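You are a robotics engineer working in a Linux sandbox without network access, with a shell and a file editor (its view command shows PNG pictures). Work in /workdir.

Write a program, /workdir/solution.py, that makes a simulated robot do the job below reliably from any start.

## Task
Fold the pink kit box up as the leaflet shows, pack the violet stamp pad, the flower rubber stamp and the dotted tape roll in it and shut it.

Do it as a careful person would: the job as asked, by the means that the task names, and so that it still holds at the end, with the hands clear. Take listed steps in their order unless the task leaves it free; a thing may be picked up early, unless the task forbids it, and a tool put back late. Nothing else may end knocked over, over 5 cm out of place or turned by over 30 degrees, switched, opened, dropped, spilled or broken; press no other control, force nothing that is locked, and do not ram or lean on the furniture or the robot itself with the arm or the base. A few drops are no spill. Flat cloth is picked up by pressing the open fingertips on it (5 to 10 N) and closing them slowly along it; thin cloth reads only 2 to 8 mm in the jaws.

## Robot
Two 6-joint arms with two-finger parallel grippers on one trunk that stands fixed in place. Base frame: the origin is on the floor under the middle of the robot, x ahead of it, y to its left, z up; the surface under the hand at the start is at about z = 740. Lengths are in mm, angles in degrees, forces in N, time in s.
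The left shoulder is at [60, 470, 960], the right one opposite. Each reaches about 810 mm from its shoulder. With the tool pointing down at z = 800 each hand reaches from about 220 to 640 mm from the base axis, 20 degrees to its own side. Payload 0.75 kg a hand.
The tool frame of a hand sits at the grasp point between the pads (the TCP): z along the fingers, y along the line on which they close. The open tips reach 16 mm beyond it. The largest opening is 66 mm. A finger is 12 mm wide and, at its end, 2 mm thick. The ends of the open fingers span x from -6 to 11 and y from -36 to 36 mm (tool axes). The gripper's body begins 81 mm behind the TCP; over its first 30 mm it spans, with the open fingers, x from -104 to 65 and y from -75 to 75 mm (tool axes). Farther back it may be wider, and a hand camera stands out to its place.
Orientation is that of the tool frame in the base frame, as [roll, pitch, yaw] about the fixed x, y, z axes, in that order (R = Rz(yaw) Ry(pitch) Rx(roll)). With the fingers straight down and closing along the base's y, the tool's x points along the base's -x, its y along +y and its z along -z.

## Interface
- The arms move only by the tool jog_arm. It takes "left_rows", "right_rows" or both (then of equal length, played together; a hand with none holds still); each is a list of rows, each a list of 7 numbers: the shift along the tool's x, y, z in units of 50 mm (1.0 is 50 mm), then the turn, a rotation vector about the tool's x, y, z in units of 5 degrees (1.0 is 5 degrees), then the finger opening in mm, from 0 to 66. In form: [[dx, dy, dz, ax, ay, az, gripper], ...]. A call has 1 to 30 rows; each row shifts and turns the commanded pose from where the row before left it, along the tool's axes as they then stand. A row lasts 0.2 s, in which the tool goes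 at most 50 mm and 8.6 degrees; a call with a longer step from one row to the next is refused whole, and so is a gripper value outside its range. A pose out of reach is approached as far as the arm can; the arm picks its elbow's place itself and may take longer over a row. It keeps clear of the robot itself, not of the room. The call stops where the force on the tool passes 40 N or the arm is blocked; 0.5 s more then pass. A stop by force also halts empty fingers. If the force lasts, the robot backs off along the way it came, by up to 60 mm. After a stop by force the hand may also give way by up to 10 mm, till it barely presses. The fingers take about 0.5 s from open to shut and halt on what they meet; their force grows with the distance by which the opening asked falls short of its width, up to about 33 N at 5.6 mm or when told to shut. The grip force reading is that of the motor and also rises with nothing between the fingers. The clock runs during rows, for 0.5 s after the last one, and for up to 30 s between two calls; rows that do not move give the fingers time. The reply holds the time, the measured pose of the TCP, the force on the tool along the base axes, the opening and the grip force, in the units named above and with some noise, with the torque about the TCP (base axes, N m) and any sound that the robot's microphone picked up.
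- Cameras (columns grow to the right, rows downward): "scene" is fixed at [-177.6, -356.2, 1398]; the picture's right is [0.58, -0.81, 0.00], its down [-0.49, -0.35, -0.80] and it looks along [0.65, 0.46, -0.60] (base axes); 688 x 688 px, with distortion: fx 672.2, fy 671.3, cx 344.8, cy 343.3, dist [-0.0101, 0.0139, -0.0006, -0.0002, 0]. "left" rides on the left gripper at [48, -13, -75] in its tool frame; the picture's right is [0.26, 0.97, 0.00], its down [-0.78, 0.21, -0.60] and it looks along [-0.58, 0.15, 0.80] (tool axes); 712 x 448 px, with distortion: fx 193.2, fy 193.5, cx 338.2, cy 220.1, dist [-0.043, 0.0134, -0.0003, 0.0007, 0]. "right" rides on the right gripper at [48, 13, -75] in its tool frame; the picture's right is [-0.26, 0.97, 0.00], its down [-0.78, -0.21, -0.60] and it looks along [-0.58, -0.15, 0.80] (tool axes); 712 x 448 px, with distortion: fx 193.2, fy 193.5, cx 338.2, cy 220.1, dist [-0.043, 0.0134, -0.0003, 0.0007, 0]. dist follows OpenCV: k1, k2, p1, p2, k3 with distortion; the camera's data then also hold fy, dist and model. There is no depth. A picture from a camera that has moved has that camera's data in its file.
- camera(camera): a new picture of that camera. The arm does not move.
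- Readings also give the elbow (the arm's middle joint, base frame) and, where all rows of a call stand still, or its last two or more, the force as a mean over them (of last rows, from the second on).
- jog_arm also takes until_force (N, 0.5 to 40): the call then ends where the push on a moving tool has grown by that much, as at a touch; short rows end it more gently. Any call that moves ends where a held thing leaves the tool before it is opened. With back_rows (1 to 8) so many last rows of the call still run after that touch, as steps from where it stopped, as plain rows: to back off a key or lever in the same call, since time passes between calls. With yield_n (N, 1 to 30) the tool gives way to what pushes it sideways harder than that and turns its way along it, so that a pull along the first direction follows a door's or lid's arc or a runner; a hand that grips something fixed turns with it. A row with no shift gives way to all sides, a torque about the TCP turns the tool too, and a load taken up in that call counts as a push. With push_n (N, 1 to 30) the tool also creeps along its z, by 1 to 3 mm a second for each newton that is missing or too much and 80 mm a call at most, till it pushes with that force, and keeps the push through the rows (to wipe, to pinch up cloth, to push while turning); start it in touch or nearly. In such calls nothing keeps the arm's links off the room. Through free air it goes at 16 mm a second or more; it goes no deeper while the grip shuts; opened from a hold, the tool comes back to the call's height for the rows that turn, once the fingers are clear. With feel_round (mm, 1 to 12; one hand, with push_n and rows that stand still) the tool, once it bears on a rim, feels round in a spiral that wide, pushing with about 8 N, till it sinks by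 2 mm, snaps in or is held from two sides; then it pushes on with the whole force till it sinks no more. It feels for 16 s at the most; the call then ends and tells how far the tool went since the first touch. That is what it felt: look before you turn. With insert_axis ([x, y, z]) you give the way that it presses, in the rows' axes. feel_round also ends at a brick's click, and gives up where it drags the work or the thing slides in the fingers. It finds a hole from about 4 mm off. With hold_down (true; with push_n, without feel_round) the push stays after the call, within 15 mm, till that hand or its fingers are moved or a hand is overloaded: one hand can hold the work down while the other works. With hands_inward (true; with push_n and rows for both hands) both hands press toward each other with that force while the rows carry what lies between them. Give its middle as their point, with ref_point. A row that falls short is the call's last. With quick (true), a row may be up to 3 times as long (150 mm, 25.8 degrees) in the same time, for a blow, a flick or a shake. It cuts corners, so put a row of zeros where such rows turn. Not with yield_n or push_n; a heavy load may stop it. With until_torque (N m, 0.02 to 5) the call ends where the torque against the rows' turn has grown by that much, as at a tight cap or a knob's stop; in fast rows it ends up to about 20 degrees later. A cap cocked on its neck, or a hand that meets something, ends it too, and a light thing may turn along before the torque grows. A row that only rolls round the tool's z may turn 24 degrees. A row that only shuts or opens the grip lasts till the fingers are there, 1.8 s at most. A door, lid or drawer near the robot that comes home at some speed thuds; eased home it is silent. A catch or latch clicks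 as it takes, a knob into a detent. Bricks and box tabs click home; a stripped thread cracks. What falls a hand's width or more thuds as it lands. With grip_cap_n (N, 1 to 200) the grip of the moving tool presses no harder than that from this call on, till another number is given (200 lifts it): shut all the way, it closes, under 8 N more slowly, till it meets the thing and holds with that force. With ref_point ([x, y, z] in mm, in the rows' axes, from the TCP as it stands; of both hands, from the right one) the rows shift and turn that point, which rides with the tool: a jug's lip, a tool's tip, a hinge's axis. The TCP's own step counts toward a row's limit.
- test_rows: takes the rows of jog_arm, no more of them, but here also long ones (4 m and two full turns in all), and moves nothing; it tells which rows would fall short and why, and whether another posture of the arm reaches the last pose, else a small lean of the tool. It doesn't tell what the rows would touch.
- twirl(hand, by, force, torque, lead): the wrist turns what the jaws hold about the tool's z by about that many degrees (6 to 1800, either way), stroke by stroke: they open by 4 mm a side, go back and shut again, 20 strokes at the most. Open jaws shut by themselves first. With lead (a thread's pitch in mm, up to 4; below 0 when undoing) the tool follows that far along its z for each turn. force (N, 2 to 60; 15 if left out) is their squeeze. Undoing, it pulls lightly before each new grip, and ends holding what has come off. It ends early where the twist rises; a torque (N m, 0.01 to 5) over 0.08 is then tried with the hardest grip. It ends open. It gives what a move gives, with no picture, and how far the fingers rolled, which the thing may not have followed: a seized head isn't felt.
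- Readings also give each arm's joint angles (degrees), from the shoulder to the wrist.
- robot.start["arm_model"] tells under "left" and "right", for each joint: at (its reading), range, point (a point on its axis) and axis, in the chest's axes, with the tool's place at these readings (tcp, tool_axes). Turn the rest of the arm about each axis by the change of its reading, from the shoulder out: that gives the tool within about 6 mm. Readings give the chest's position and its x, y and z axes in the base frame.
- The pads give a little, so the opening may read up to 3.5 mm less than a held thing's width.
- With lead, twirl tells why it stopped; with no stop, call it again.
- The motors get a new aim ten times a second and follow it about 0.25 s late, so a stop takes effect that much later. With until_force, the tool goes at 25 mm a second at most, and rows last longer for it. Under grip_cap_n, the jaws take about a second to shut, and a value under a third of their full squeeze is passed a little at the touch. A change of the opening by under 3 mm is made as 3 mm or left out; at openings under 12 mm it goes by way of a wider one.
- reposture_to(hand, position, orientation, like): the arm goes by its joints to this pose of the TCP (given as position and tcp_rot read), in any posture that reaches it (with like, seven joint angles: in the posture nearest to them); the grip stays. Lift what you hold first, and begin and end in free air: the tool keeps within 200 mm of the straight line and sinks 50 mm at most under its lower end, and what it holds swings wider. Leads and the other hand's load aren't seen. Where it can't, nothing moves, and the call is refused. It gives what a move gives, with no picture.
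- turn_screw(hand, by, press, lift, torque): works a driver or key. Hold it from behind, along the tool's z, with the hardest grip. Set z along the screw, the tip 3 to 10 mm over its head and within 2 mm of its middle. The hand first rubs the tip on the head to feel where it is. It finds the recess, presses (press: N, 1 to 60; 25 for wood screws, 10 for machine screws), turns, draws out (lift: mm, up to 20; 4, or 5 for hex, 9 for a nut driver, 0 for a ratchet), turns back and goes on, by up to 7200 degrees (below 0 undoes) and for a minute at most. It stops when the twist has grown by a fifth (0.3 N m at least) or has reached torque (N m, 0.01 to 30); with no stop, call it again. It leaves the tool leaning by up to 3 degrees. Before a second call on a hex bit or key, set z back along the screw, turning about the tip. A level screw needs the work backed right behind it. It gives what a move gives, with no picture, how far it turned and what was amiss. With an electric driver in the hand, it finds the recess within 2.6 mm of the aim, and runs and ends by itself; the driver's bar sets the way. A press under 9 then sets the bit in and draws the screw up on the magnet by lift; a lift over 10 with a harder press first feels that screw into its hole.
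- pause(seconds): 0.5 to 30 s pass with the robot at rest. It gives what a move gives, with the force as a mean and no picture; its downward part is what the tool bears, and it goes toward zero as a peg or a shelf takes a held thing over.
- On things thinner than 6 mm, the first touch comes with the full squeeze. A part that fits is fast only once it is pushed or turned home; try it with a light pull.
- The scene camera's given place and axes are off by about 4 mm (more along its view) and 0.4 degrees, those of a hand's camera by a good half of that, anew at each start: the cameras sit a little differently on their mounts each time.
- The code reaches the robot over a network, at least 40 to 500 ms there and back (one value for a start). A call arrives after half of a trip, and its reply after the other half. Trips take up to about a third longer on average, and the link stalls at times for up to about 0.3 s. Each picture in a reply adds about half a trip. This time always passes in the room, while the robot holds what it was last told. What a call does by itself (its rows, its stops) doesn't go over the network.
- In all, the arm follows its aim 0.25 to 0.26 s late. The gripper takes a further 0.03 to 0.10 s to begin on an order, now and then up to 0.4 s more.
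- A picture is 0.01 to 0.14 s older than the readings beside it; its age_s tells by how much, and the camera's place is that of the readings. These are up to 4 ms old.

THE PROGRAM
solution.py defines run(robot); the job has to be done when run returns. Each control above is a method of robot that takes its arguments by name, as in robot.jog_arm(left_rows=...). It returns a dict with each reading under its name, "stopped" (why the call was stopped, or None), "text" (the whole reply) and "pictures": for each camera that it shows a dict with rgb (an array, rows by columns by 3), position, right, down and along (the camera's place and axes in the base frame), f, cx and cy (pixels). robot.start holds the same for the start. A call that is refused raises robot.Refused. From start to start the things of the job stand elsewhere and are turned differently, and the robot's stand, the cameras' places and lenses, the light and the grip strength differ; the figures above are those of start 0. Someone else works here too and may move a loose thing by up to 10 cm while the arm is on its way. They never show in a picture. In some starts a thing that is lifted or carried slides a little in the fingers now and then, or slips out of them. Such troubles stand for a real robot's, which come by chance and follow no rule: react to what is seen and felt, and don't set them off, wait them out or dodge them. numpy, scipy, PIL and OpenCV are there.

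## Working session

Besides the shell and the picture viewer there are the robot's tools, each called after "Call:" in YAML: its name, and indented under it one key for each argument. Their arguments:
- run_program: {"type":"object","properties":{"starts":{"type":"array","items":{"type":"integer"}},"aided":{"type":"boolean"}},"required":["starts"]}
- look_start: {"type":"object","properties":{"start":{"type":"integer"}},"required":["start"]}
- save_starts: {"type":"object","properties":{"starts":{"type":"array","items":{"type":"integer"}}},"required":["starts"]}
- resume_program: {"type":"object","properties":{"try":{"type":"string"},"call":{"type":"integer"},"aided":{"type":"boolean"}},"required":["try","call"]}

Start 0 reads:
time: 0.0
left_position: [356.5, 218.1, 973.1]
left_tcp_rot: [179.3, -0.9, 179.8]
left_ft_force: [0.0, 0.1, -0.1]
left_wrist_torque: [-0.02, 0.01, 0.03]
left_gripper_width: 66.1
left_gripper_force: 0.1
left_joint angles: [40.3, 8.4, 0.0, 96.2, 0.1, 76.7, 40.1]
left_elbow: [138.2, 404.0, 1248.2]
right_position: [325.6, -138.1, 1046.4]
right_tcp_rot: [-179.1, -0.8, -179.7]
right_ft_force: [-0.3, -0.1, -0.1]
right_wrist_torque: [-0.01, 0.03, -0.04]
right_gripper_width: 66.1
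right_gripper_force: 0.1
right_joint angles: [51.3, 13.8, 0.0, 74.5, 0.1, 92.9, 51.0]
right_elbow: [140.8, -369.1, 1237.3]
chest position: [-0.0, 0.0, 960.0]
chest axes: [[1.0, -0.0004, 0.0], [0.0004, 1.0, 0.0], [0.0, 0.0, 1.0]]
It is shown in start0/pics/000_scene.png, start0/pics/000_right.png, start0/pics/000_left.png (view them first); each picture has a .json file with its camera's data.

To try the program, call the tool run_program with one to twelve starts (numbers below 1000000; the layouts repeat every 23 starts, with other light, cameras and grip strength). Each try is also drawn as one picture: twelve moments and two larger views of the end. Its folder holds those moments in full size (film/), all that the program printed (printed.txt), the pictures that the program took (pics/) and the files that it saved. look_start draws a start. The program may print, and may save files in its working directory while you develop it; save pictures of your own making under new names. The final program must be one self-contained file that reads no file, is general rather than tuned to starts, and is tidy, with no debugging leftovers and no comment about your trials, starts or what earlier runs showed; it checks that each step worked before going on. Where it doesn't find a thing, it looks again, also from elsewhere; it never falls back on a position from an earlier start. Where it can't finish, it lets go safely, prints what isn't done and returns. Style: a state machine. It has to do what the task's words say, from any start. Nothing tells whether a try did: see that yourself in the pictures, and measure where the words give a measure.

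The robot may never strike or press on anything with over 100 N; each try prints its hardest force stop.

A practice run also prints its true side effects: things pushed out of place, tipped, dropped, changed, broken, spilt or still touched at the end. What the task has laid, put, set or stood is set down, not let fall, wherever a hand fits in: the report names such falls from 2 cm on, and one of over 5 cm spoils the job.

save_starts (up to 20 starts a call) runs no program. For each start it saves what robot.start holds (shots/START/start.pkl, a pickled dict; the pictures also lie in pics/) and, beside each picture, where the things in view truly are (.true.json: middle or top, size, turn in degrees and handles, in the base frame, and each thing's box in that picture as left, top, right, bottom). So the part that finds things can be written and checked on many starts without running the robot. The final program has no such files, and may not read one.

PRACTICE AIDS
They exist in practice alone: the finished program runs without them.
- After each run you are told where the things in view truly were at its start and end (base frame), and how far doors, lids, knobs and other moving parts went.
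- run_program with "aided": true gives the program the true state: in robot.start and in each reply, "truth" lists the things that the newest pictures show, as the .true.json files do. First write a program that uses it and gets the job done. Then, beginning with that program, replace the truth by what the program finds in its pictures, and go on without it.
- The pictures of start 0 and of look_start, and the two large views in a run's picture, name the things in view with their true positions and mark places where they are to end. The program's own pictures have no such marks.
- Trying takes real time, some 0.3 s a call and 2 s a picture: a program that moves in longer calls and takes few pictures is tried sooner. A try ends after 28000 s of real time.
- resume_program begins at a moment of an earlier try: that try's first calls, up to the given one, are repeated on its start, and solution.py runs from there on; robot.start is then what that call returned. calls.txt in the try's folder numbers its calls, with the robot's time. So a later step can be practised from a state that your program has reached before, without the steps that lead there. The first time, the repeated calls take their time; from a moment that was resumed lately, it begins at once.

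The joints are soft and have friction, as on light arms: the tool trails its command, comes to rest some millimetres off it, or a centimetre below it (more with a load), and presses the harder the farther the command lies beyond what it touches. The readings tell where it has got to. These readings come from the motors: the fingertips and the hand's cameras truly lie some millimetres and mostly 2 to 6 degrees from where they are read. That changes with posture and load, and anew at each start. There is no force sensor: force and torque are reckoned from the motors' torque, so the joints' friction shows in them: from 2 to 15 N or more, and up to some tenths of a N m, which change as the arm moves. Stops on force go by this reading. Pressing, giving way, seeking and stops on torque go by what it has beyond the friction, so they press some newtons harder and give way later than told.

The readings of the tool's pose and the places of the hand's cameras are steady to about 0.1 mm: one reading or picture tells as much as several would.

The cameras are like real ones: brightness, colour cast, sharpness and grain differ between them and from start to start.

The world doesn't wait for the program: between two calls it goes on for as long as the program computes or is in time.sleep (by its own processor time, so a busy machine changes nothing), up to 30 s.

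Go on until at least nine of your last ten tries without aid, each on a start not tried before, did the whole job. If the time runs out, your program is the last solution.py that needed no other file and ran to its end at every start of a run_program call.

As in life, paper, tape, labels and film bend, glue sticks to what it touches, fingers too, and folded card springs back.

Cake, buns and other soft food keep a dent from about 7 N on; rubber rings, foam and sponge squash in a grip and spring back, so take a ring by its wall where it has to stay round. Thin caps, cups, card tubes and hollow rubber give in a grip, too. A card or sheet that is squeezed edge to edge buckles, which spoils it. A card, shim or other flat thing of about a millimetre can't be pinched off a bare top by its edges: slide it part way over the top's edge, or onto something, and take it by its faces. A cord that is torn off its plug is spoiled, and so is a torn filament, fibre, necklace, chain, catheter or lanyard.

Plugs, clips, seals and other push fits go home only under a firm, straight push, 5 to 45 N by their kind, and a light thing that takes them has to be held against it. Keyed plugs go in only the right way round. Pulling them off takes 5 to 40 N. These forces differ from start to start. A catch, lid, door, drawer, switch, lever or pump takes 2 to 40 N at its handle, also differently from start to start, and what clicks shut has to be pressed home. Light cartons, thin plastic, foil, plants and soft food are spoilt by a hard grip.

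```bash
cd /workdir; ls -laR . | head -50; for f in start0/pics/*.json; do echo $f; cat $f; echo; done; nproc; free -g; python3 -c "import cv2, numpy, scipy; print(cv2.__version__, numpy.__version__, scipy.__version__)"; pip list 2>/dev/null
```

```text
.:
total 16
drwxr-xr-x  4 agent agent 4096 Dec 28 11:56 .
drwxr-xr-x 22 root  root  4096 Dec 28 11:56 ..
drwxr-xr-x  2 agent agent 4096 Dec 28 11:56 pics
drwxr-xr-x  3 agent agent 4096 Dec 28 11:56 start0

./pics:
total 8
drwxr-xr-x 2 agent agent 4096 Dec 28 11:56 .
drwxr-xr-x 4 agent agent 4096 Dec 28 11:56 ..

./start0:
total 12
drwxr-xr-x 3 agent agent 4096 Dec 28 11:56 .
drwxr-xr-x 4 agent agent 4096 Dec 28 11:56 ..
drwxr-xr-x 2 agent agent 4096 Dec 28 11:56 pics

./start0/pics:
total 1632
drwxr-xr-x 2 agent agent   4096 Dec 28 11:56 .
drwxr-xr-x 3 agent agent   4096 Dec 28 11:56 ..
-rw-r--r-- 1 agent agent    274 Jan  1  1970 000_left.json
-rw-r--r-- 1 agent agent 434156 Jan  1  1970 000_left.png
-rw-r--r-- 1 agent agent    274 Jan  1  1970 000_right.json
-rw-r--r-- 1 agent agent 503443 Jan  1  1970 000_right.png
-rw-r--r-- 1 agent agent    276 Jan  1  1970 000_scene.json
-rw-r--r-- 1 agent agent 709382 Jan  1  1970 000_scene.png
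start0/pics/000_left.json
{"position": [310.2, 204.9, 1049.4], "right": [-0.2538, 0.9671, 0.0161], "down": [0.7851, 0.1963, 0.5875], "along": [0.5651, 0.1618, -0.8091], "f": 193.2, "cx": 338.2, "cy": 220.1, "fy": 193.5, "dist": [-0.043, 0.0134, -0.0003, 0.0007, 0], "model": "radial", "age_s": 0.039}
start0/pics/000_right.json
{"position": [278.6, -124.2, 1121.6], "right": [0.2509, 0.9678, -0.019], "down": [0.7843, -0.1918, 0.5899], "along": [0.5674, -0.163, -0.8072], "f": 193.2, "cx": 338.2, "cy": 220.1, "fy": 193.5, "dist": [-0.043, 0.0134, -0.0003, 0.0007, 0], "model": "radial", "age_s": 0.05}
start0/pics/000_scene.json
{"position": [-177.6, -356.2, 1398.0], "right": [0.5817, -0.8134, 0.0], "down": [-0.4889, -0.3497, -0.7992], "along": [0.65, 0.4649, -0.6011], "f": 672.2, "cx": 344.8, "cy": 343.3, "fy": 671.3, "dist": [-0.0101, 0.0139, -0.0006, -0.0002, 0], "model": "radial", "age_s": 0.048}
2
               total        used        free      shared  buff/cache   available
Mem:               3           0           3           0           0           3
Swap:              0           0           0
4.12.0 2.3.5 1.16.1
```

View /workdir/start0/pics/000_scene.png

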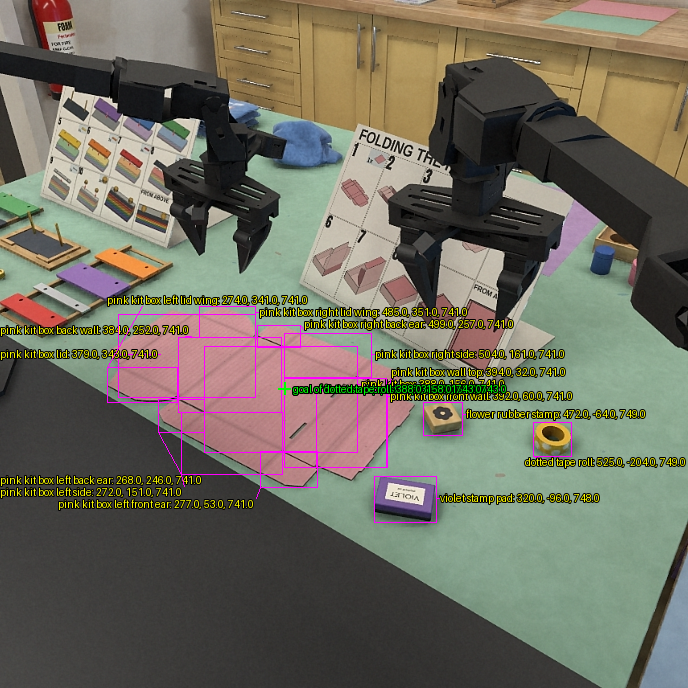

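View /workdir/start0/pics/000_right.png

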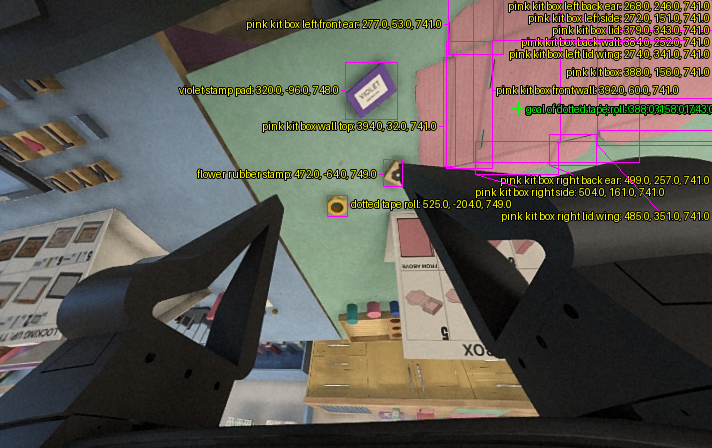

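View /workdir/start0/pics/000_left.png

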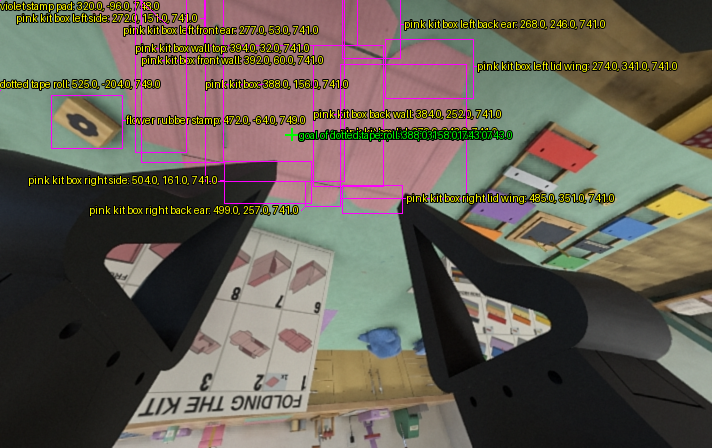

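Call:
save_starts:
  starts: [0,1,2,3,4,5,6,7,8,9,10,11,12,13,14,15,16,17,18,19]

```text
shots/0: start.pkl, pics/000_scene.true.json, pics/000_right.true.json, pics/000_left.true.json
shots/1: start.pkl, pics/000_scene.true.json, pics/000_right.true.json, pics/000_left.true.json
shots/2: start.pkl, pics/000_scene.true.json, pics/000_right.true.json, pics/000_left.true.json
shots/3: start.pkl, pics/000_scene.true.json, pics/000_right.true.json, pics/000_left.true.json
shots/4: start.pkl, pics/000_scene.true.json, pics/000_right.true.json, pics/000_left.true.json
shots/5: start.pkl, pics/000_scene.true.json, pics/000_right.true.json, pics/000_left.true.json
shots/6: start.pkl, pics/000_scene.true.json, pics/000_right.true.json, pics/000_left.true.json
shots/7: start.pkl, pics/000_scene.true.json, pics/000_right.true.json, pics/000_left.true.json
shots/8: start.pkl, pics/000_scene.true.json, pics/000_right.true.json, pics/000_left.true.json
shots/9: start.pkl, pics/000_scene.true.json, pics/000_right.true.json, pics/000_left.true.json
shots/10: start.pkl, pics/000_scene.true.json, pics/000_right.true.json, pics/000_left.true.json
shots/11: start.pkl, pics/000_scene.true.json, pics/000_right.true.json, pics/000_left.true.json
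shots/12: start.pkl, pics/000_scene.true.json, pics/000_right.true.json, pics/000_left.true.json
shots/13: start.pkl, pics/000_scene.true.json, pics/000_right.true.json, pics/000_left.true.json
shots/14: start.pkl, pics/000_scene.true.json, pics/000_right.true.json, pics/000_left.true.json
shots/15: start.pkl, pics/000_scene.true.json, pics/000_right.true.json, pics/000_left.true.json
shots/16: start.pkl, pics/000_scene.true.json, pics/000_right.true.json, pics/000_left.true.json
shots/17: start.pkl, pics/000_scene.true.json, pics/000_right.true.json, pics/000_left.true.json
shots/18: start.pkl, pics/000_scene.true.json, pics/000_right.true.json, pics/000_left.true.json
shots/19: start.pkl, pics/000_scene.true.json, pics/000_right.true.json, pics/000_left.true.json
```

```bash
cd /workdir; ls -R shots/0; cat shots/0/pics/000_scene.true.json | python3 -m json.tool --compact | fold -w 200; python3 -c "
import pickle
s=pickle.load(open('shots/0/start.pkl','rb'))
for k,v in s.items():
    if k=='pictures':
        for c,p in v.items(): print(c,{a:(b.shape if hasattr(b,'shape') and b.ndim>1 else b) for a,b in p.items()})
    else: print(k,v)
"
```

```text
shots/0:
pics
start.pkl

shots/0/pics:
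000_left.json
000_left.png
000_left.true.json
000_right.json
000_right.png
000_right.true.json
000_scene.json
000_scene.png
000_scene.true.json
{"time_s":0.0,"things":[{"name":"pink kit box","centre":[388.0,156.0,741.0],"size":[183.0,143.0,3.0],"yaw":3.0,"tilt":0,"foot_top_z":[740.0,743.0],"box":[204,346,357,452]},{"name":"violet stamp pad","
centre":[320.0,-96.0,748.0],"size":[70.0,46.0,17.0],"yaw":113.0,"tilt":0,"foot_top_z":[740.0,757.0],"box":[374,476,436,522]},{"name":"pink kit box inside","top":[388.0,158.0,743.0],"size":[156.0,106.0
],"yaw":3.0},{"name":"flower rubber stamp","centre":[472.0,-64.0,749.0],"size":[42.0,42.0,19.0],"yaw":50.0,"tilt":0,"foot_top_z":[740.0,759.0],"box":[423,402,462,435]},{"name":"dotted tape roll","cent
re":[525.0,-204.0,749.0],"size":[45.0,45.0,18.0],"yaw":72.0,"tilt":0,"foot_top_z":[740.0,758.0],"box":[533,422,571,456]},{"name":"pink kit box back wall","centre":[384.0,252.0,741.0],"moves":"turns","
axis":[1.0,0.05,0.0],"pivot":[385.0,227.0,741.0],"now":-0.0,"shut_open":[90.0,0.0],"box":[178,337,281,412]},{"name":"pink kit box left back ear","centre":[268.0,246.0,741.0],"handles":[[277.0,268.0,74
1.0]],"moves":"turns","axis":[1.0,0.05,0.0],"pivot":[268.0,219.0,741.0],"now":0.0,"shut_open":[90.0,0.0],"box":[158,399,204,432]},{"name":"pink kit box left side","centre":[272.0,151.0,741.0],"moves":
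"turns","axis":[-0.05,1.0,0.0],"pivot":[297.0,152.0,741.0],"now":0.0,"shut_open":[90.0,0.0],"box":[181,412,282,474]},{"name":"pink kit box lid","centre":[379.0,343.0,741.0],"moves":"turns","axis":[1.0
,0.05,0.0],"pivot":[382.0,276.0,741.0],"now":-0.0,"shut_open":[90.0,0.0],"box":[118,314,255,397]},{"name":"pink kit box right back ear","centre":[499.0,257.0,741.0],"handles":[[494.0,278.0,741.0]],"mo
ves":"turns","axis":[1.0,0.05,0.0],"pivot":[501.0,229.0,741.0],"now":0.0,"shut_open":[90.0,0.0],"box":[257,325,300,347]},{"name":"pink kit box left lid wing","centre":[274.0,341.0,741.0],"handles":[[2
59.0,352.0,741.0]],"moves":"turns","axis":[-0.05,1.0,0.0],"pivot":[293.0,339.0,741.0],"now":0.0,"shut_open":[90.0,0.0],"box":[107,367,177,402]},{"name":"pink kit box right side","centre":[504.0,161.0,
741.0],"moves":"turns","axis":[0.05,-1.0,0.0],"pivot":[479.0,160.0,741.0],"now":0.0,"shut_open":[90.0,0.0],"box":[284,333,371,377]},{"name":"pink kit box front wall","centre":[392.0,60.0,741.0],"moves
":"turns","axis":[-1.0,-0.05,0.0],"pivot":[391.0,84.0,741.0],"now":-0.0,"shut_open":[90.0,0.0],"box":[284,378,386,467]},{"name":"pink kit box right lid wing","centre":[485.0,351.0,741.0],"handles":[[4
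99.0,363.0,741.0]],"moves":"turns","axis":[0.05,-1.0,0.0],"pivot":[466.0,347.0,741.0],"now":0.0,"shut_open":[90.0,0.0],"box":[199,306,255,337]},{"name":"pink kit box left front ear","centre":[277.0,53
.0,741.0],"handles":[[287.0,31.0,741.0]],"moves":"turns","axis":[-1.0,-0.05,0.0],"pivot":[274.0,82.0,741.0],"now":-0.0,"shut_open":[90.0,0.0],"box":[260,451,317,487]},{"name":"pink kit box wall top","
centre":[394.0,32.0,741.0],"moves":"turns","axis":[-1.0,-0.05,0.0],"pivot":[393.0,35.0,741.0],"now":-0.0,"shut_open":[90.0,0.0],"box":[316,390,387,467]}]}
stopped None
text time: 0.0
left_position: [356.5, 218.1, 973.1]
left_tcp_rot: [179.3, -0.9, 179.8]
left_ft_force: [0.0, 0.1, -0.1]
left_wrist_torque: [-0.02, 0.01, 0.03]
left_gripper_width: 66.1
left_gripper_force: 0.1
left_joint angles: [40.3, 8.4, 0.0, 96.2, 0.1, 76.7, 40.1]
left_elbow: [138.2, 404.0, 1248.2]
right_position: [325.6, -138.1, 1046.4]
right_tcp_rot: [-179.1, -0.8, -179.7]
right_ft_force: [-0.3, -0.1, -0.1]
right_wrist_torque: [-0.01, 0.03, -0.04]
right_gripper_width: 66.1
right_gripper_force: 0.1
right_joint angles: [51.3, 13.8, 0.0, 74.5, 0.1, 92.9, 51.0]
right_elbow: [140.8, -369.1, 1237.3]
chest position: [-0.0, 0.0, 960.0]
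chest axes: [[1.0, -0.0004, 0.0], [0.0004, 1.0, 0.0], [0.0, 0.0, 1.0]]
time 0.0
left_position [356.5, 218.1, 973.1]
left_tcp_rot [179.3, -0.9, 179.8]
left_ft_force [0.0, 0.1, -0.1]
left_wrist_torque [-0.02, 0.01, 0.03]
left_gripper_width 66.1
left_gripper_force 0.1
left_joint angles [40.3, 8.4, 0.0, 96.2, 0.1, 76.7, 40.1]
left_elbow [138.2, 404.0, 1248.2]
right_position [325.6, -138.1, 1046.4]
right_tcp_rot [-179.1, -0.8, -179.7]
right_ft_force [-0.3, -0.1, -0.1]
right_wrist_torque [-0.01, 0.03, -0.04]
right_gripper_width 66.1
right_gripper_force 0.1
right_joint angles [51.3, 13.8, 0.0, 74.5, 0.1, 92.9, 51.0]
right_elbow [140.8, -369.1, 1237.3]
chest position [-0.0, 0.0, 960.0]
chest axes [[1.0, -0.0004, 0.0], [0.0004, 1.0, 0.0], [0.0, 0.0, 1.0]]
scene {'position': array([-177.6, -356.2, 1398. ]), 'right': array([ 0.5817, -0.8134,  0.    ]), 'down': array([-0.4889, -0.3497, -0.7992]), 'along': array([ 0.65  ,  0.4649, -0.6011]), 'f': 672.2, 'cx': 344.8, 'cy': 343.3, 'fy': 671.3, 'dist': array([-0.0101,  0.0139, -0.0006, -0.0002,  0.    ]), 'model': 'radial', 'age_s': 0.048, 'rgb': (688, 688, 3)}
right {'position': array([ 278.6, -124.2, 1121.6]), 'right': array([ 0.2509,  0.9678, -0.019 ]), 'down': array([ 0.7843, -0.1918,  0.5899]), 'along': array([ 0.5674, -0.163 , -0.8072]), 'f': 193.2, 'cx': 338.2, 'cy': 220.1, 'fy': 193.5, 'dist': array([-0.043 ,  0.0134, -0.0003,  0.0007,  0.    ]), 'model': 'radial', 'age_s': 0.05, 'rgb': (448, 712, 3)}
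left {'position': array([ 310.2,  204.9, 1049.4]), 'right': array([-0.2538,  0.9671,  0.0161]), 'down': array([0.7851, 0.1963, 0.5875]), 'along': array([ 0.5651,  0.1618, -0.8091]), 'f': 193.2, 'cx': 338.2, 'cy': 220.1, 'fy': 193.5, 'dist': array([-0.043 ,  0.0134, -0.0003,  0.0007,  0.    ]), 'model': 'radial', 'age_s': 0.039, 'rgb': (448, 712, 3)}
arm_model {'left': {'at': [40.34, 8.37, 0.0, 96.15, 0.05, 76.68, 40.14], 'range': [[-175.0, 175.0], [-104.0, 70.0], [0.0, 0.0], [2.0, 178.0], [-175.0, 175.0], [-105.0, 126.0], [-175.0, 175.0]], 'point': [[60.0, 470.0, -48.0], [60.0, 470.0, 0.0], [60.0, 470.0, 0.0], [138.2, 403.6, 288.1], [285.8, 278.3, 238.0], [359.5, 215.6, 212.9], [357.8, 216.9, 108.2]], 'axis': [[0.0, 0.0, -1.0], [0.6474, 0.7622, 0.0], [0.0, 0.0, 0.0], [0.6474, 0.7622, 0.0], [-0.7378, 0.6267, 0.2508], [0.6472, 0.7623, -0.0009], [0.0166, -0.0129, 0.9998]], 'slides': [False, False, False, False, False, False, False], 'tcp': [356.3, 218.2, 13.2], 'tool_axes': [[-0.9999, 0.0023, 0.0159], [0.0026, 0.9999, 0.0129], [-0.0158, 0.0129, -0.9998]]}, 'right': {'at': [51.32, 13.82, 0.0, 74.47, 0.06, 92.94, 50.99], 'range': [[-175.0, 175.0], [-104.0, 70.0], [0.0, 0.0], [2.0, 178.0], [-175.0, 175.0], [-105.0, 126.0], [-175.0, 175.0]], 'point': [[60.0, -470.0, -48.1], [60.0, -470.0, 0.0], [60.0, -470.0, 0.0], [140.9, -368.9, 277.1], [265.9, -212.9, 283.1], [328.3, -134.8, 286.1], [326.8, -136.5, 181.3]], 'axis': [[0.0, 0.0, 1.0], [-0.7807, 0.6249, 0.0], [0.0, 0.0, 0.0], [-0.7807, 0.6249, 0.0], [0.6247, 0.7803, 0.0299], [-0.7807, 0.6249, 0.0011], [-0.0143, -0.016, -0.9998]], 'slides': [False, False, False, False, False, False, False], 'tcp': [325.6, -138.0, 86.4], 'tool_axes': [[-0.9999, -0.0049, 0.0135], [-0.0051, 0.9999, -0.0159], [-0.0135, -0.016, -0.9998]]}}
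```

Call:
save_starts:
  starts: [20,21,22,23,24,25,26,27,28,29,30,31,32,33,34,35,36,37,38,39]

```text
shots/20: start.pkl, pics/000_scene.true.json, pics/000_right.true.json, pics/000_left.true.json
shots/21: start.pkl, pics/000_scene.true.json, pics/000_right.true.json, pics/000_left.true.json
shots/22: start.pkl, pics/000_scene.true.json, pics/000_right.true.json, pics/000_left.true.json
shots/23: start.pkl, pics/000_scene.true.json, pics/000_right.true.json, pics/000_left.true.json
shots/24: start.pkl, pics/000_scene.true.json, pics/000_right.true.json, pics/000_left.true.json
shots/25: start.pkl, pics/000_scene.true.json, pics/000_right.true.json, pics/000_left.true.json
shots/26: start.pkl, pics/000_scene.true.json, pics/000_right.true.json, pics/000_left.true.json
shots/27: start.pkl, pics/000_scene.true.json, pics/000_right.true.json, pics/000_left.true.json
shots/28: start.pkl, pics/000_scene.true.json, pics/000_right.true.json, pics/000_left.true.json
shots/29: start.pkl, pics/000_scene.true.json, pics/000_right.true.json, pics/000_left.true.json
shots/30: start.pkl, pics/000_scene.true.json, pics/000_right.true.json, pics/000_left.true.json
shots/31: start.pkl, pics/000_scene.true.json, pics/000_right.true.json, pics/000_left.true.json
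shots/32: start.pkl, pics/000_scene.true.json, pics/000_right.true.json, pics/000_left.true.json
shots/33: start.pkl, pics/000_scene.true.json, pics/000_right.true.json, pics/000_left.true.json
shots/34: start.pkl, pics/000_scene.true.json, pics/000_right.true.json, pics/000_left.true.json
shots/35: start.pkl, pics/000_scene.true.json, pics/000_right.true.json, pics/000_left.true.json
shots/36: start.pkl, pics/000_scene.true.json, pics/000_right.true.json, pics/000_left.true.json
shots/37: start.pkl, pics/000_scene.true.json, pics/000_right.true.json, pics/000_left.true.json
shots/38: start.pkl, pics/000_scene.true.json, pics/000_right.true.json, pics/000_left.true.json
shots/39: start.pkl, pics/000_scene.true.json, pics/000_right.true.json, pics/000_left.true.json
```

```bash
cd /workdir; mkdir -p tmp; cat > tmp/a.py <<'E'
import json,pickle,numpy as np,cv2
for s in range(40):
    T={}
    for c in ['scene','left','right']:
        for t in json.load(open(f'shots/{s}/pics/000_{c}.true.json'))['things']: T[t['name']]=t
    st=pickle.load(open(f'shots/{s}/start.pkl','rb'))
    b=T['pink kit box']
    print(s,b['centre'],b['size'],b['yaw'],[ (T[n]['centre'],T[n]['size'],T[n]['yaw']) if n in T else None for n in ['violet stamp pad','flower rubber stamp','dotted tape roll']])
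ims=[pickle.load(open(f'shots/{s}/start.pkl','rb'))['pictures']['scene']['rgb'] for s in range(24)]
for k in range(2):
    m=np.vstack([np.hstack([cv2.resize(i,(480,480),interpolation=cv2.INTER_AREA) for i in ims[k*12+r*4:k*12+r*4+4]]) for r in range(3)])
    cv2.imwrite(f'tmp/m{k}.png',m[...,::-1])
E
python3 tmp/a.py
```

```text
0 [388.0, 156.0, 741.0] [183.0, 143.0, 3.0] 3.0 [([320.0, -96.0, 748.0], [70.0, 46.0, 17.0], 113.0), ([472.0, -64.0, 749.0], [42.0, 42.0, 19.0], 50.0), ([525.0, -204.0, 749.0], [45.0, 45.0, 18.0], 72.0)]
1 [416.0, 83.0, 741.0] [183.0, 143.0, 3.0] 1.0 [([397.0, -254.0, 748.0], [70.0, 46.0, 17.0], 99.0), ([592.0, -123.0, 749.0], [42.0, 42.0, 19.0], -104.0), ([618.0, -196.0, 749.0], [45.0, 45.0, 18.0], 80.0)]
2 [452.0, 19.0, 741.0] [183.0, 143.0, 3.0] -18.0 [([312.0, -181.0, 748.0], [70.0, 46.0, 17.0], -14.0), ([508.0, -218.0, 749.0], [42.0, 42.0, 19.0], -102.0), ([413.0, -328.0, 749.0], [45.0, 45.0, 18.0], -96.0)]
3 [392.0, 198.0, 741.0] [183.0, 143.0, 3.0] -2.0 [([494.0, -183.0, 748.0], [70.0, 46.0, 17.0], -4.0), ([468.0, -32.0, 749.0], [42.0, 42.0, 19.0], 159.0), ([546.0, -16.0, 749.0], [45.0, 45.0, 18.0], 24.0)]
4 [392.0, 9.0, 741.0] [183.0, 143.0, 3.0] -3.0 [([444.0, -259.0, 748.0], [70.0, 46.0, 17.0], 48.0), ([455.0, -347.0, 749.0], [42.0, 42.0, 19.0], 93.0), ([534.0, -282.0, 749.0], [45.0, 45.0, 18.0], 161.0)]
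5 [409.0, 91.0, 741.0] [183.0, 143.0, 3.0] 4.0 [([439.0, -271.0, 748.0], [70.0, 46.0, 17.0], -97.0), ([359.0, -169.0, 749.0], [42.0, 42.0, 19.0], -69.0), ([459.0, -158.0, 749.0], [45.0, 45.0, 18.0], 148.0)]
6 [419.0, 54.0, 741.0] [183.0, 143.0, 3.0] 22.0 [([342.0, -351.0, 748.0], [70.0, 46.0, 17.0], -14.0), ([475.0, -371.0, 749.0], [42.0, 42.0, 19.0], 63.0), ([421.0, -194.0, 749.0], [45.0, 45.0, 18.0], 96.0)]
7 [388.0, 61.0, 741.0] [183.0, 143.0, 3.0] -24.0 [([584.0, -258.0, 748.0], [70.0, 46.0, 17.0], 163.0), ([446.0, -246.0, 749.0], [42.0, 42.0, 19.0], -15.0), ([315.0, -192.0, 749.0], [45.0, 45.0, 18.0], -94.0)]
8 [391.0, 147.0, 741.0] [183.0, 143.0, 3.0] -25.0 [([390.0, -135.0, 748.0], [70.0, 46.0, 17.0], -143.0), ([498.0, -318.0, 749.0], [42.0, 42.0, 19.0], -27.0), ([562.0, -237.0, 749.0], [45.0, 45.0, 18.0], 20.0)]
9 [363.0, 126.0, 741.0] [183.0, 143.0, 3.0] -37.0 [([406.0, -178.0, 748.0], [70.0, 46.0, 17.0], 25.0), ([509.0, -75.0, 749.0], [42.0, 42.0, 19.0], 58.0), ([316.0, -140.0, 749.0], [45.0, 45.0, 18.0], -28.0)]
10 [441.0, 52.0, 741.0] [183.0, 143.0, 3.0] 14.0 [([361.0, -235.0, 748.0], [70.0, 46.0, 17.0], -129.0), ([267.0, -116.0, 749.0], [42.0, 42.0, 19.0], 64.0), ([534.0, -255.0, 749.0], [45.0, 45.0, 18.0], -63.0)]
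11 [479.0, 168.0, 741.0] [183.0, 143.0, 3.0] -19.0 [([498.0, -130.0, 748.0], [70.0, 46.0, 17.0], -95.0), ([318.0, -84.0, 749.0], [42.0, 42.0, 19.0], -134.0), ([600.0, -32.0, 749.0], [45.0, 45.0, 18.0], 99.0)]
12 [485.0, 144.0, 741.0] [183.0, 143.0, 3.0] 18.0 [([501.0, -151.0, 748.0], [70.0, 46.0, 17.0], 145.0), ([326.0, -60.0, 749.0], [42.0, 42.0, 19.0], -150.0), ([603.0, -151.0, 749.0], [45.0, 45.0, 18.0], 173.0)]
13 [428.0, 183.0, 741.0] [183.0, 143.0, 3.0] 145.0 [([335.0, -175.0, 748.0], [70.0, 46.0, 17.0], 166.0), ([525.0, -268.0, 749.0], [42.0, 42.0, 19.0], 137.0), ([439.0, -157.0, 749.0], [45.0, 45.0, 18.0], 105.0)]
14 [384.0, 52.0, 741.0] [183.0, 143.0, 3.0] 2.0 [([471.0, -300.0, 748.0], [70.0, 46.0, 17.0], -111.0), ([364.0, -185.0, 749.0], [42.0, 42.0, 19.0], 26.0), ([495.0, -175.0, 749.0], [45.0, 45.0, 18.0], -4.0)]
15 [465.0, 154.0, 741.0] [183.0, 143.0, 3.0] 1.0 [([375.0, -139.0, 748.0], [70.0, 46.0, 17.0], -142.0), ([532.0, -223.0, 749.0], [42.0, 42.0, 19.0], -42.0), ([605.0, -101.0, 749.0], [45.0, 45.0, 18.0], -45.0)]
16 [395.0, 46.0, 741.0] [183.0, 143.0, 3.0] 10.0 [([396.0, -212.0, 748.0], [70.0, 46.0, 17.0], 149.0), ([362.0, -319.0, 749.0], [42.0, 42.0, 19.0], 25.0), ([560.0, -146.0, 749.0], [45.0, 45.0, 18.0], -110.0)]
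17 [394.0, 25.0, 741.0] [183.0, 143.0, 3.0] 6.0 [([366.0, -375.0, 748.0], [70.0, 46.0, 17.0], -32.0), ([513.0, -232.0, 749.0], [42.0, 42.0, 19.0], 23.0), ([354.0, -202.0, 749.0], [45.0, 45.0, 18.0], -28.0)]
18 [484.0, 82.0, 741.0] [183.0, 143.0, 3.0] -4.0 [([595.0, -175.0, 748.0], [70.0, 46.0, 17.0], 33.0), ([465.0, -238.0, 749.0], [42.0, 42.0, 19.0], 149.0), ([504.0, -157.0, 749.0], [45.0, 45.0, 18.0], 160.0)]
19 [478.0, -14.0, 741.0] [183.0, 143.0, 3.0] -12.0 [([521.0, -291.0, 748.0], [70.0, 46.0, 17.0], -50.0), ([330.0, -351.0, 749.0], [42.0, 42.0, 19.0], 14.0), ([325.0, -252.0, 749.0], [45.0, 45.0, 18.0], -59.0)]
20 [359.0, 28.0, 741.0] [183.0, 143.0, 3.0] -5.0 [([282.0, -230.0, 748.0], [70.0, 46.0, 17.0], -71.0), ([435.0, -236.0, 749.0], [42.0, 42.0, 19.0], 83.0), ([392.0, -381.0, 749.0], [45.0, 45.0, 18.0], 99.0)]
21 [424.0, 5.0, 741.0] [183.0, 143.0, 3.0] 14.0 [([334.0, -285.0, 748.0], [70.0, 46.0, 17.0], -4.0), ([417.0, -256.0, 749.0], [42.0, 42.0, 19.0], -177.0), ([486.0, -372.0, 749.0], [45.0, 45.0, 18.0], -4.0)]
22 [467.0, 149.0, 741.0] [183.0, 143.0, 3.0] -20.0 [([423.0, -130.0, 748.0], [70.0, 46.0, 17.0], -103.0), ([558.0, -77.0, 749.0], [42.0, 42.0, 19.0], 12.0), ([518.0, -208.0, 749.0], [45.0, 45.0, 18.0], -138.0)]
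23 [388.0, 156.0, 741.0] [183.0, 143.0, 3.0] 3.0 [([320.0, -96.0, 748.0], [70.0, 46.0, 17.0], 113.0), ([472.0, -64.0, 749.0], [42.0, 42.0, 19.0], 50.0), ([525.0, -204.0, 749.0], [45.0, 45.0, 18.0], 72.0)]
24 [417.0, 82.0, 741.0] [183.0, 143.0, 3.0] 1.0 [([397.0, -254.0, 748.0], [70.0, 46.0, 17.0], 99.0), ([592.0, -124.0, 749.0], [42.0, 42.0, 19.0], -104.0), ([618.0, -196.0, 749.0], [45.0, 45.0, 18.0], 80.0)]
25 [452.0, 19.0, 741.0] [183.0, 143.0, 3.0] -18.0 [([312.0, -181.0, 748.0], [70.0, 46.0, 17.0], -14.0), ([508.0, -218.0, 749.0], [42.0, 42.0, 19.0], -102.0), ([413.0, -328.0, 749.0], [45.0, 45.0, 18.0], -96.0)]
26 [392.0, 198.0, 741.0] [183.0, 143.0, 3.0] -2.0 [([494.0, -183.0, 748.0], [70.0, 46.0, 17.0], -4.0), ([468.0, -32.0, 749.0], [42.0, 42.0, 19.0], 159.0), ([546.0, -16.0, 749.0], [45.0, 45.0, 18.0], 24.0)]
27 [392.0, 9.0, 741.0] [183.0, 143.0, 3.0] -3.0 [([444.0, -259.0, 748.0], [70.0, 46.0, 17.0], 48.0), ([455.0, -346.0, 749.0], [42.0, 42.0, 19.0], 93.0), ([534.0, -281.0, 749.0], [45.0, 45.0, 18.0], 162.0)]
28 [409.0, 91.0, 741.0] [183.0, 143.0, 3.0] 4.0 [([439.0, -271.0, 748.0], [70.0, 46.0, 17.0], -97.0), ([359.0, -169.0, 749.0], [42.0, 42.0, 19.0], -69.0), ([459.0, -158.0, 749.0], [45.0, 45.0, 18.0], 148.0)]
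29 [419.0, 54.0, 741.0] [183.0, 143.0, 3.0] 22.0 [([342.0, -351.0, 748.0], [70.0, 46.0, 17.0], -14.0), ([475.0, -371.0, 749.0], [42.0, 42.0, 19.0], 63.0), ([421.0, -194.0, 749.0], [45.0, 45.0, 18.0], 96.0)]
30 [388.0, 61.0, 741.0] [183.0, 143.0, 3.0] -24.0 [([584.0, -258.0, 748.0], [70.0, 46.0, 17.0], 163.0), ([446.0, -246.0, 749.0], [42.0, 42.0, 19.0], -15.0), ([315.0, -192.0, 749.0], [45.0, 45.0, 18.0], -94.0)]
31 [391.0, 147.0, 741.0] [183.0, 143.0, 3.0] -25.0 [([390.0, -134.0, 748.0], [70.0, 46.0, 17.0], -143.0), ([498.0, -317.0, 749.0], [42.0, 42.0, 19.0], -27.0), ([562.0, -237.0, 749.0], [45.0, 45.0, 18.0], 20.0)]
32 [363.0, 126.0, 741.0] [183.0, 143.0, 3.0] -37.0 [([406.0, -178.0, 748.0], [70.0, 46.0, 17.0], 25.0), ([509.0, -76.0, 749.0], [42.0, 42.0, 19.0], 58.0), ([316.0, -140.0, 749.0], [45.0, 45.0, 18.0], -28.0)]
33 [441.0, 52.0, 741.0] [183.0, 143.0, 3.0] 14.0 [([361.0, -235.0, 748.0], [70.0, 46.0, 17.0], -129.0), ([267.0, -116.0, 749.0], [42.0, 42.0, 19.0], 64.0), ([534.0, -255.0, 749.0], [45.0, 45.0, 18.0], -63.0)]
34 [479.0, 168.0, 741.0] [183.0, 143.0, 3.0] -19.0 [([498.0, -129.0, 748.0], [70.0, 46.0, 17.0], -95.0), ([318.0, -84.0, 749.0], [42.0, 42.0, 19.0], -134.0), ([600.0, -32.0, 749.0], [45.0, 45.0, 18.0], 99.0)]
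35 [485.0, 144.0, 741.0] [183.0, 143.0, 3.0] 18.0 [([501.0, -151.0, 748.0], [70.0, 46.0, 17.0], 145.0), ([326.0, -60.0, 749.0], [42.0, 42.0, 19.0], -150.0), ([603.0, -151.0, 749.0], [45.0, 45.0, 18.0], 173.0)]
36 [428.0, 183.0, 741.0] [183.0, 143.0, 3.0] 145.0 [([335.0, -175.0, 748.0], [70.0, 46.0, 17.0], 166.0), ([525.0, -268.0, 749.0], [42.0, 42.0, 19.0], 137.0), ([439.0, -157.0, 749.0], [45.0, 45.0, 18.0], 105.0)]
37 [384.0, 52.0, 741.0] [183.0, 143.0, 3.0] 2.0 [([471.0, -299.0, 748.0], [70.0, 46.0, 17.0], -111.0), ([364.0, -185.0, 749.0], [42.0, 42.0, 19.0], 26.0), ([495.0, -175.0, 749.0], [45.0, 45.0, 18.0], -4.0)]
38 [465.0, 154.0, 741.0] [183.0, 143.0, 3.0] 1.0 [([375.0, -139.0, 748.0], [70.0, 46.0, 17.0], -142.0), ([532.0, -222.0, 749.0], [42.0, 42.0, 19.0], -42.0), ([605.0, -101.0, 749.0], [45.0, 45.0, 18.0], -45.0)]
39 [395.0, 46.0, 741.0] [183.0, 143.0, 3.0] 10.0 [([396.0, -211.0, 748.0], [70.0, 46.0, 17.0], 149.0), ([362.0, -319.0, 749.0], [42.0, 42.0, 19.0], 25.0), ([560.0, -146.0, 749.0], [45.0, 45.0, 18.0], -110.0)]
```

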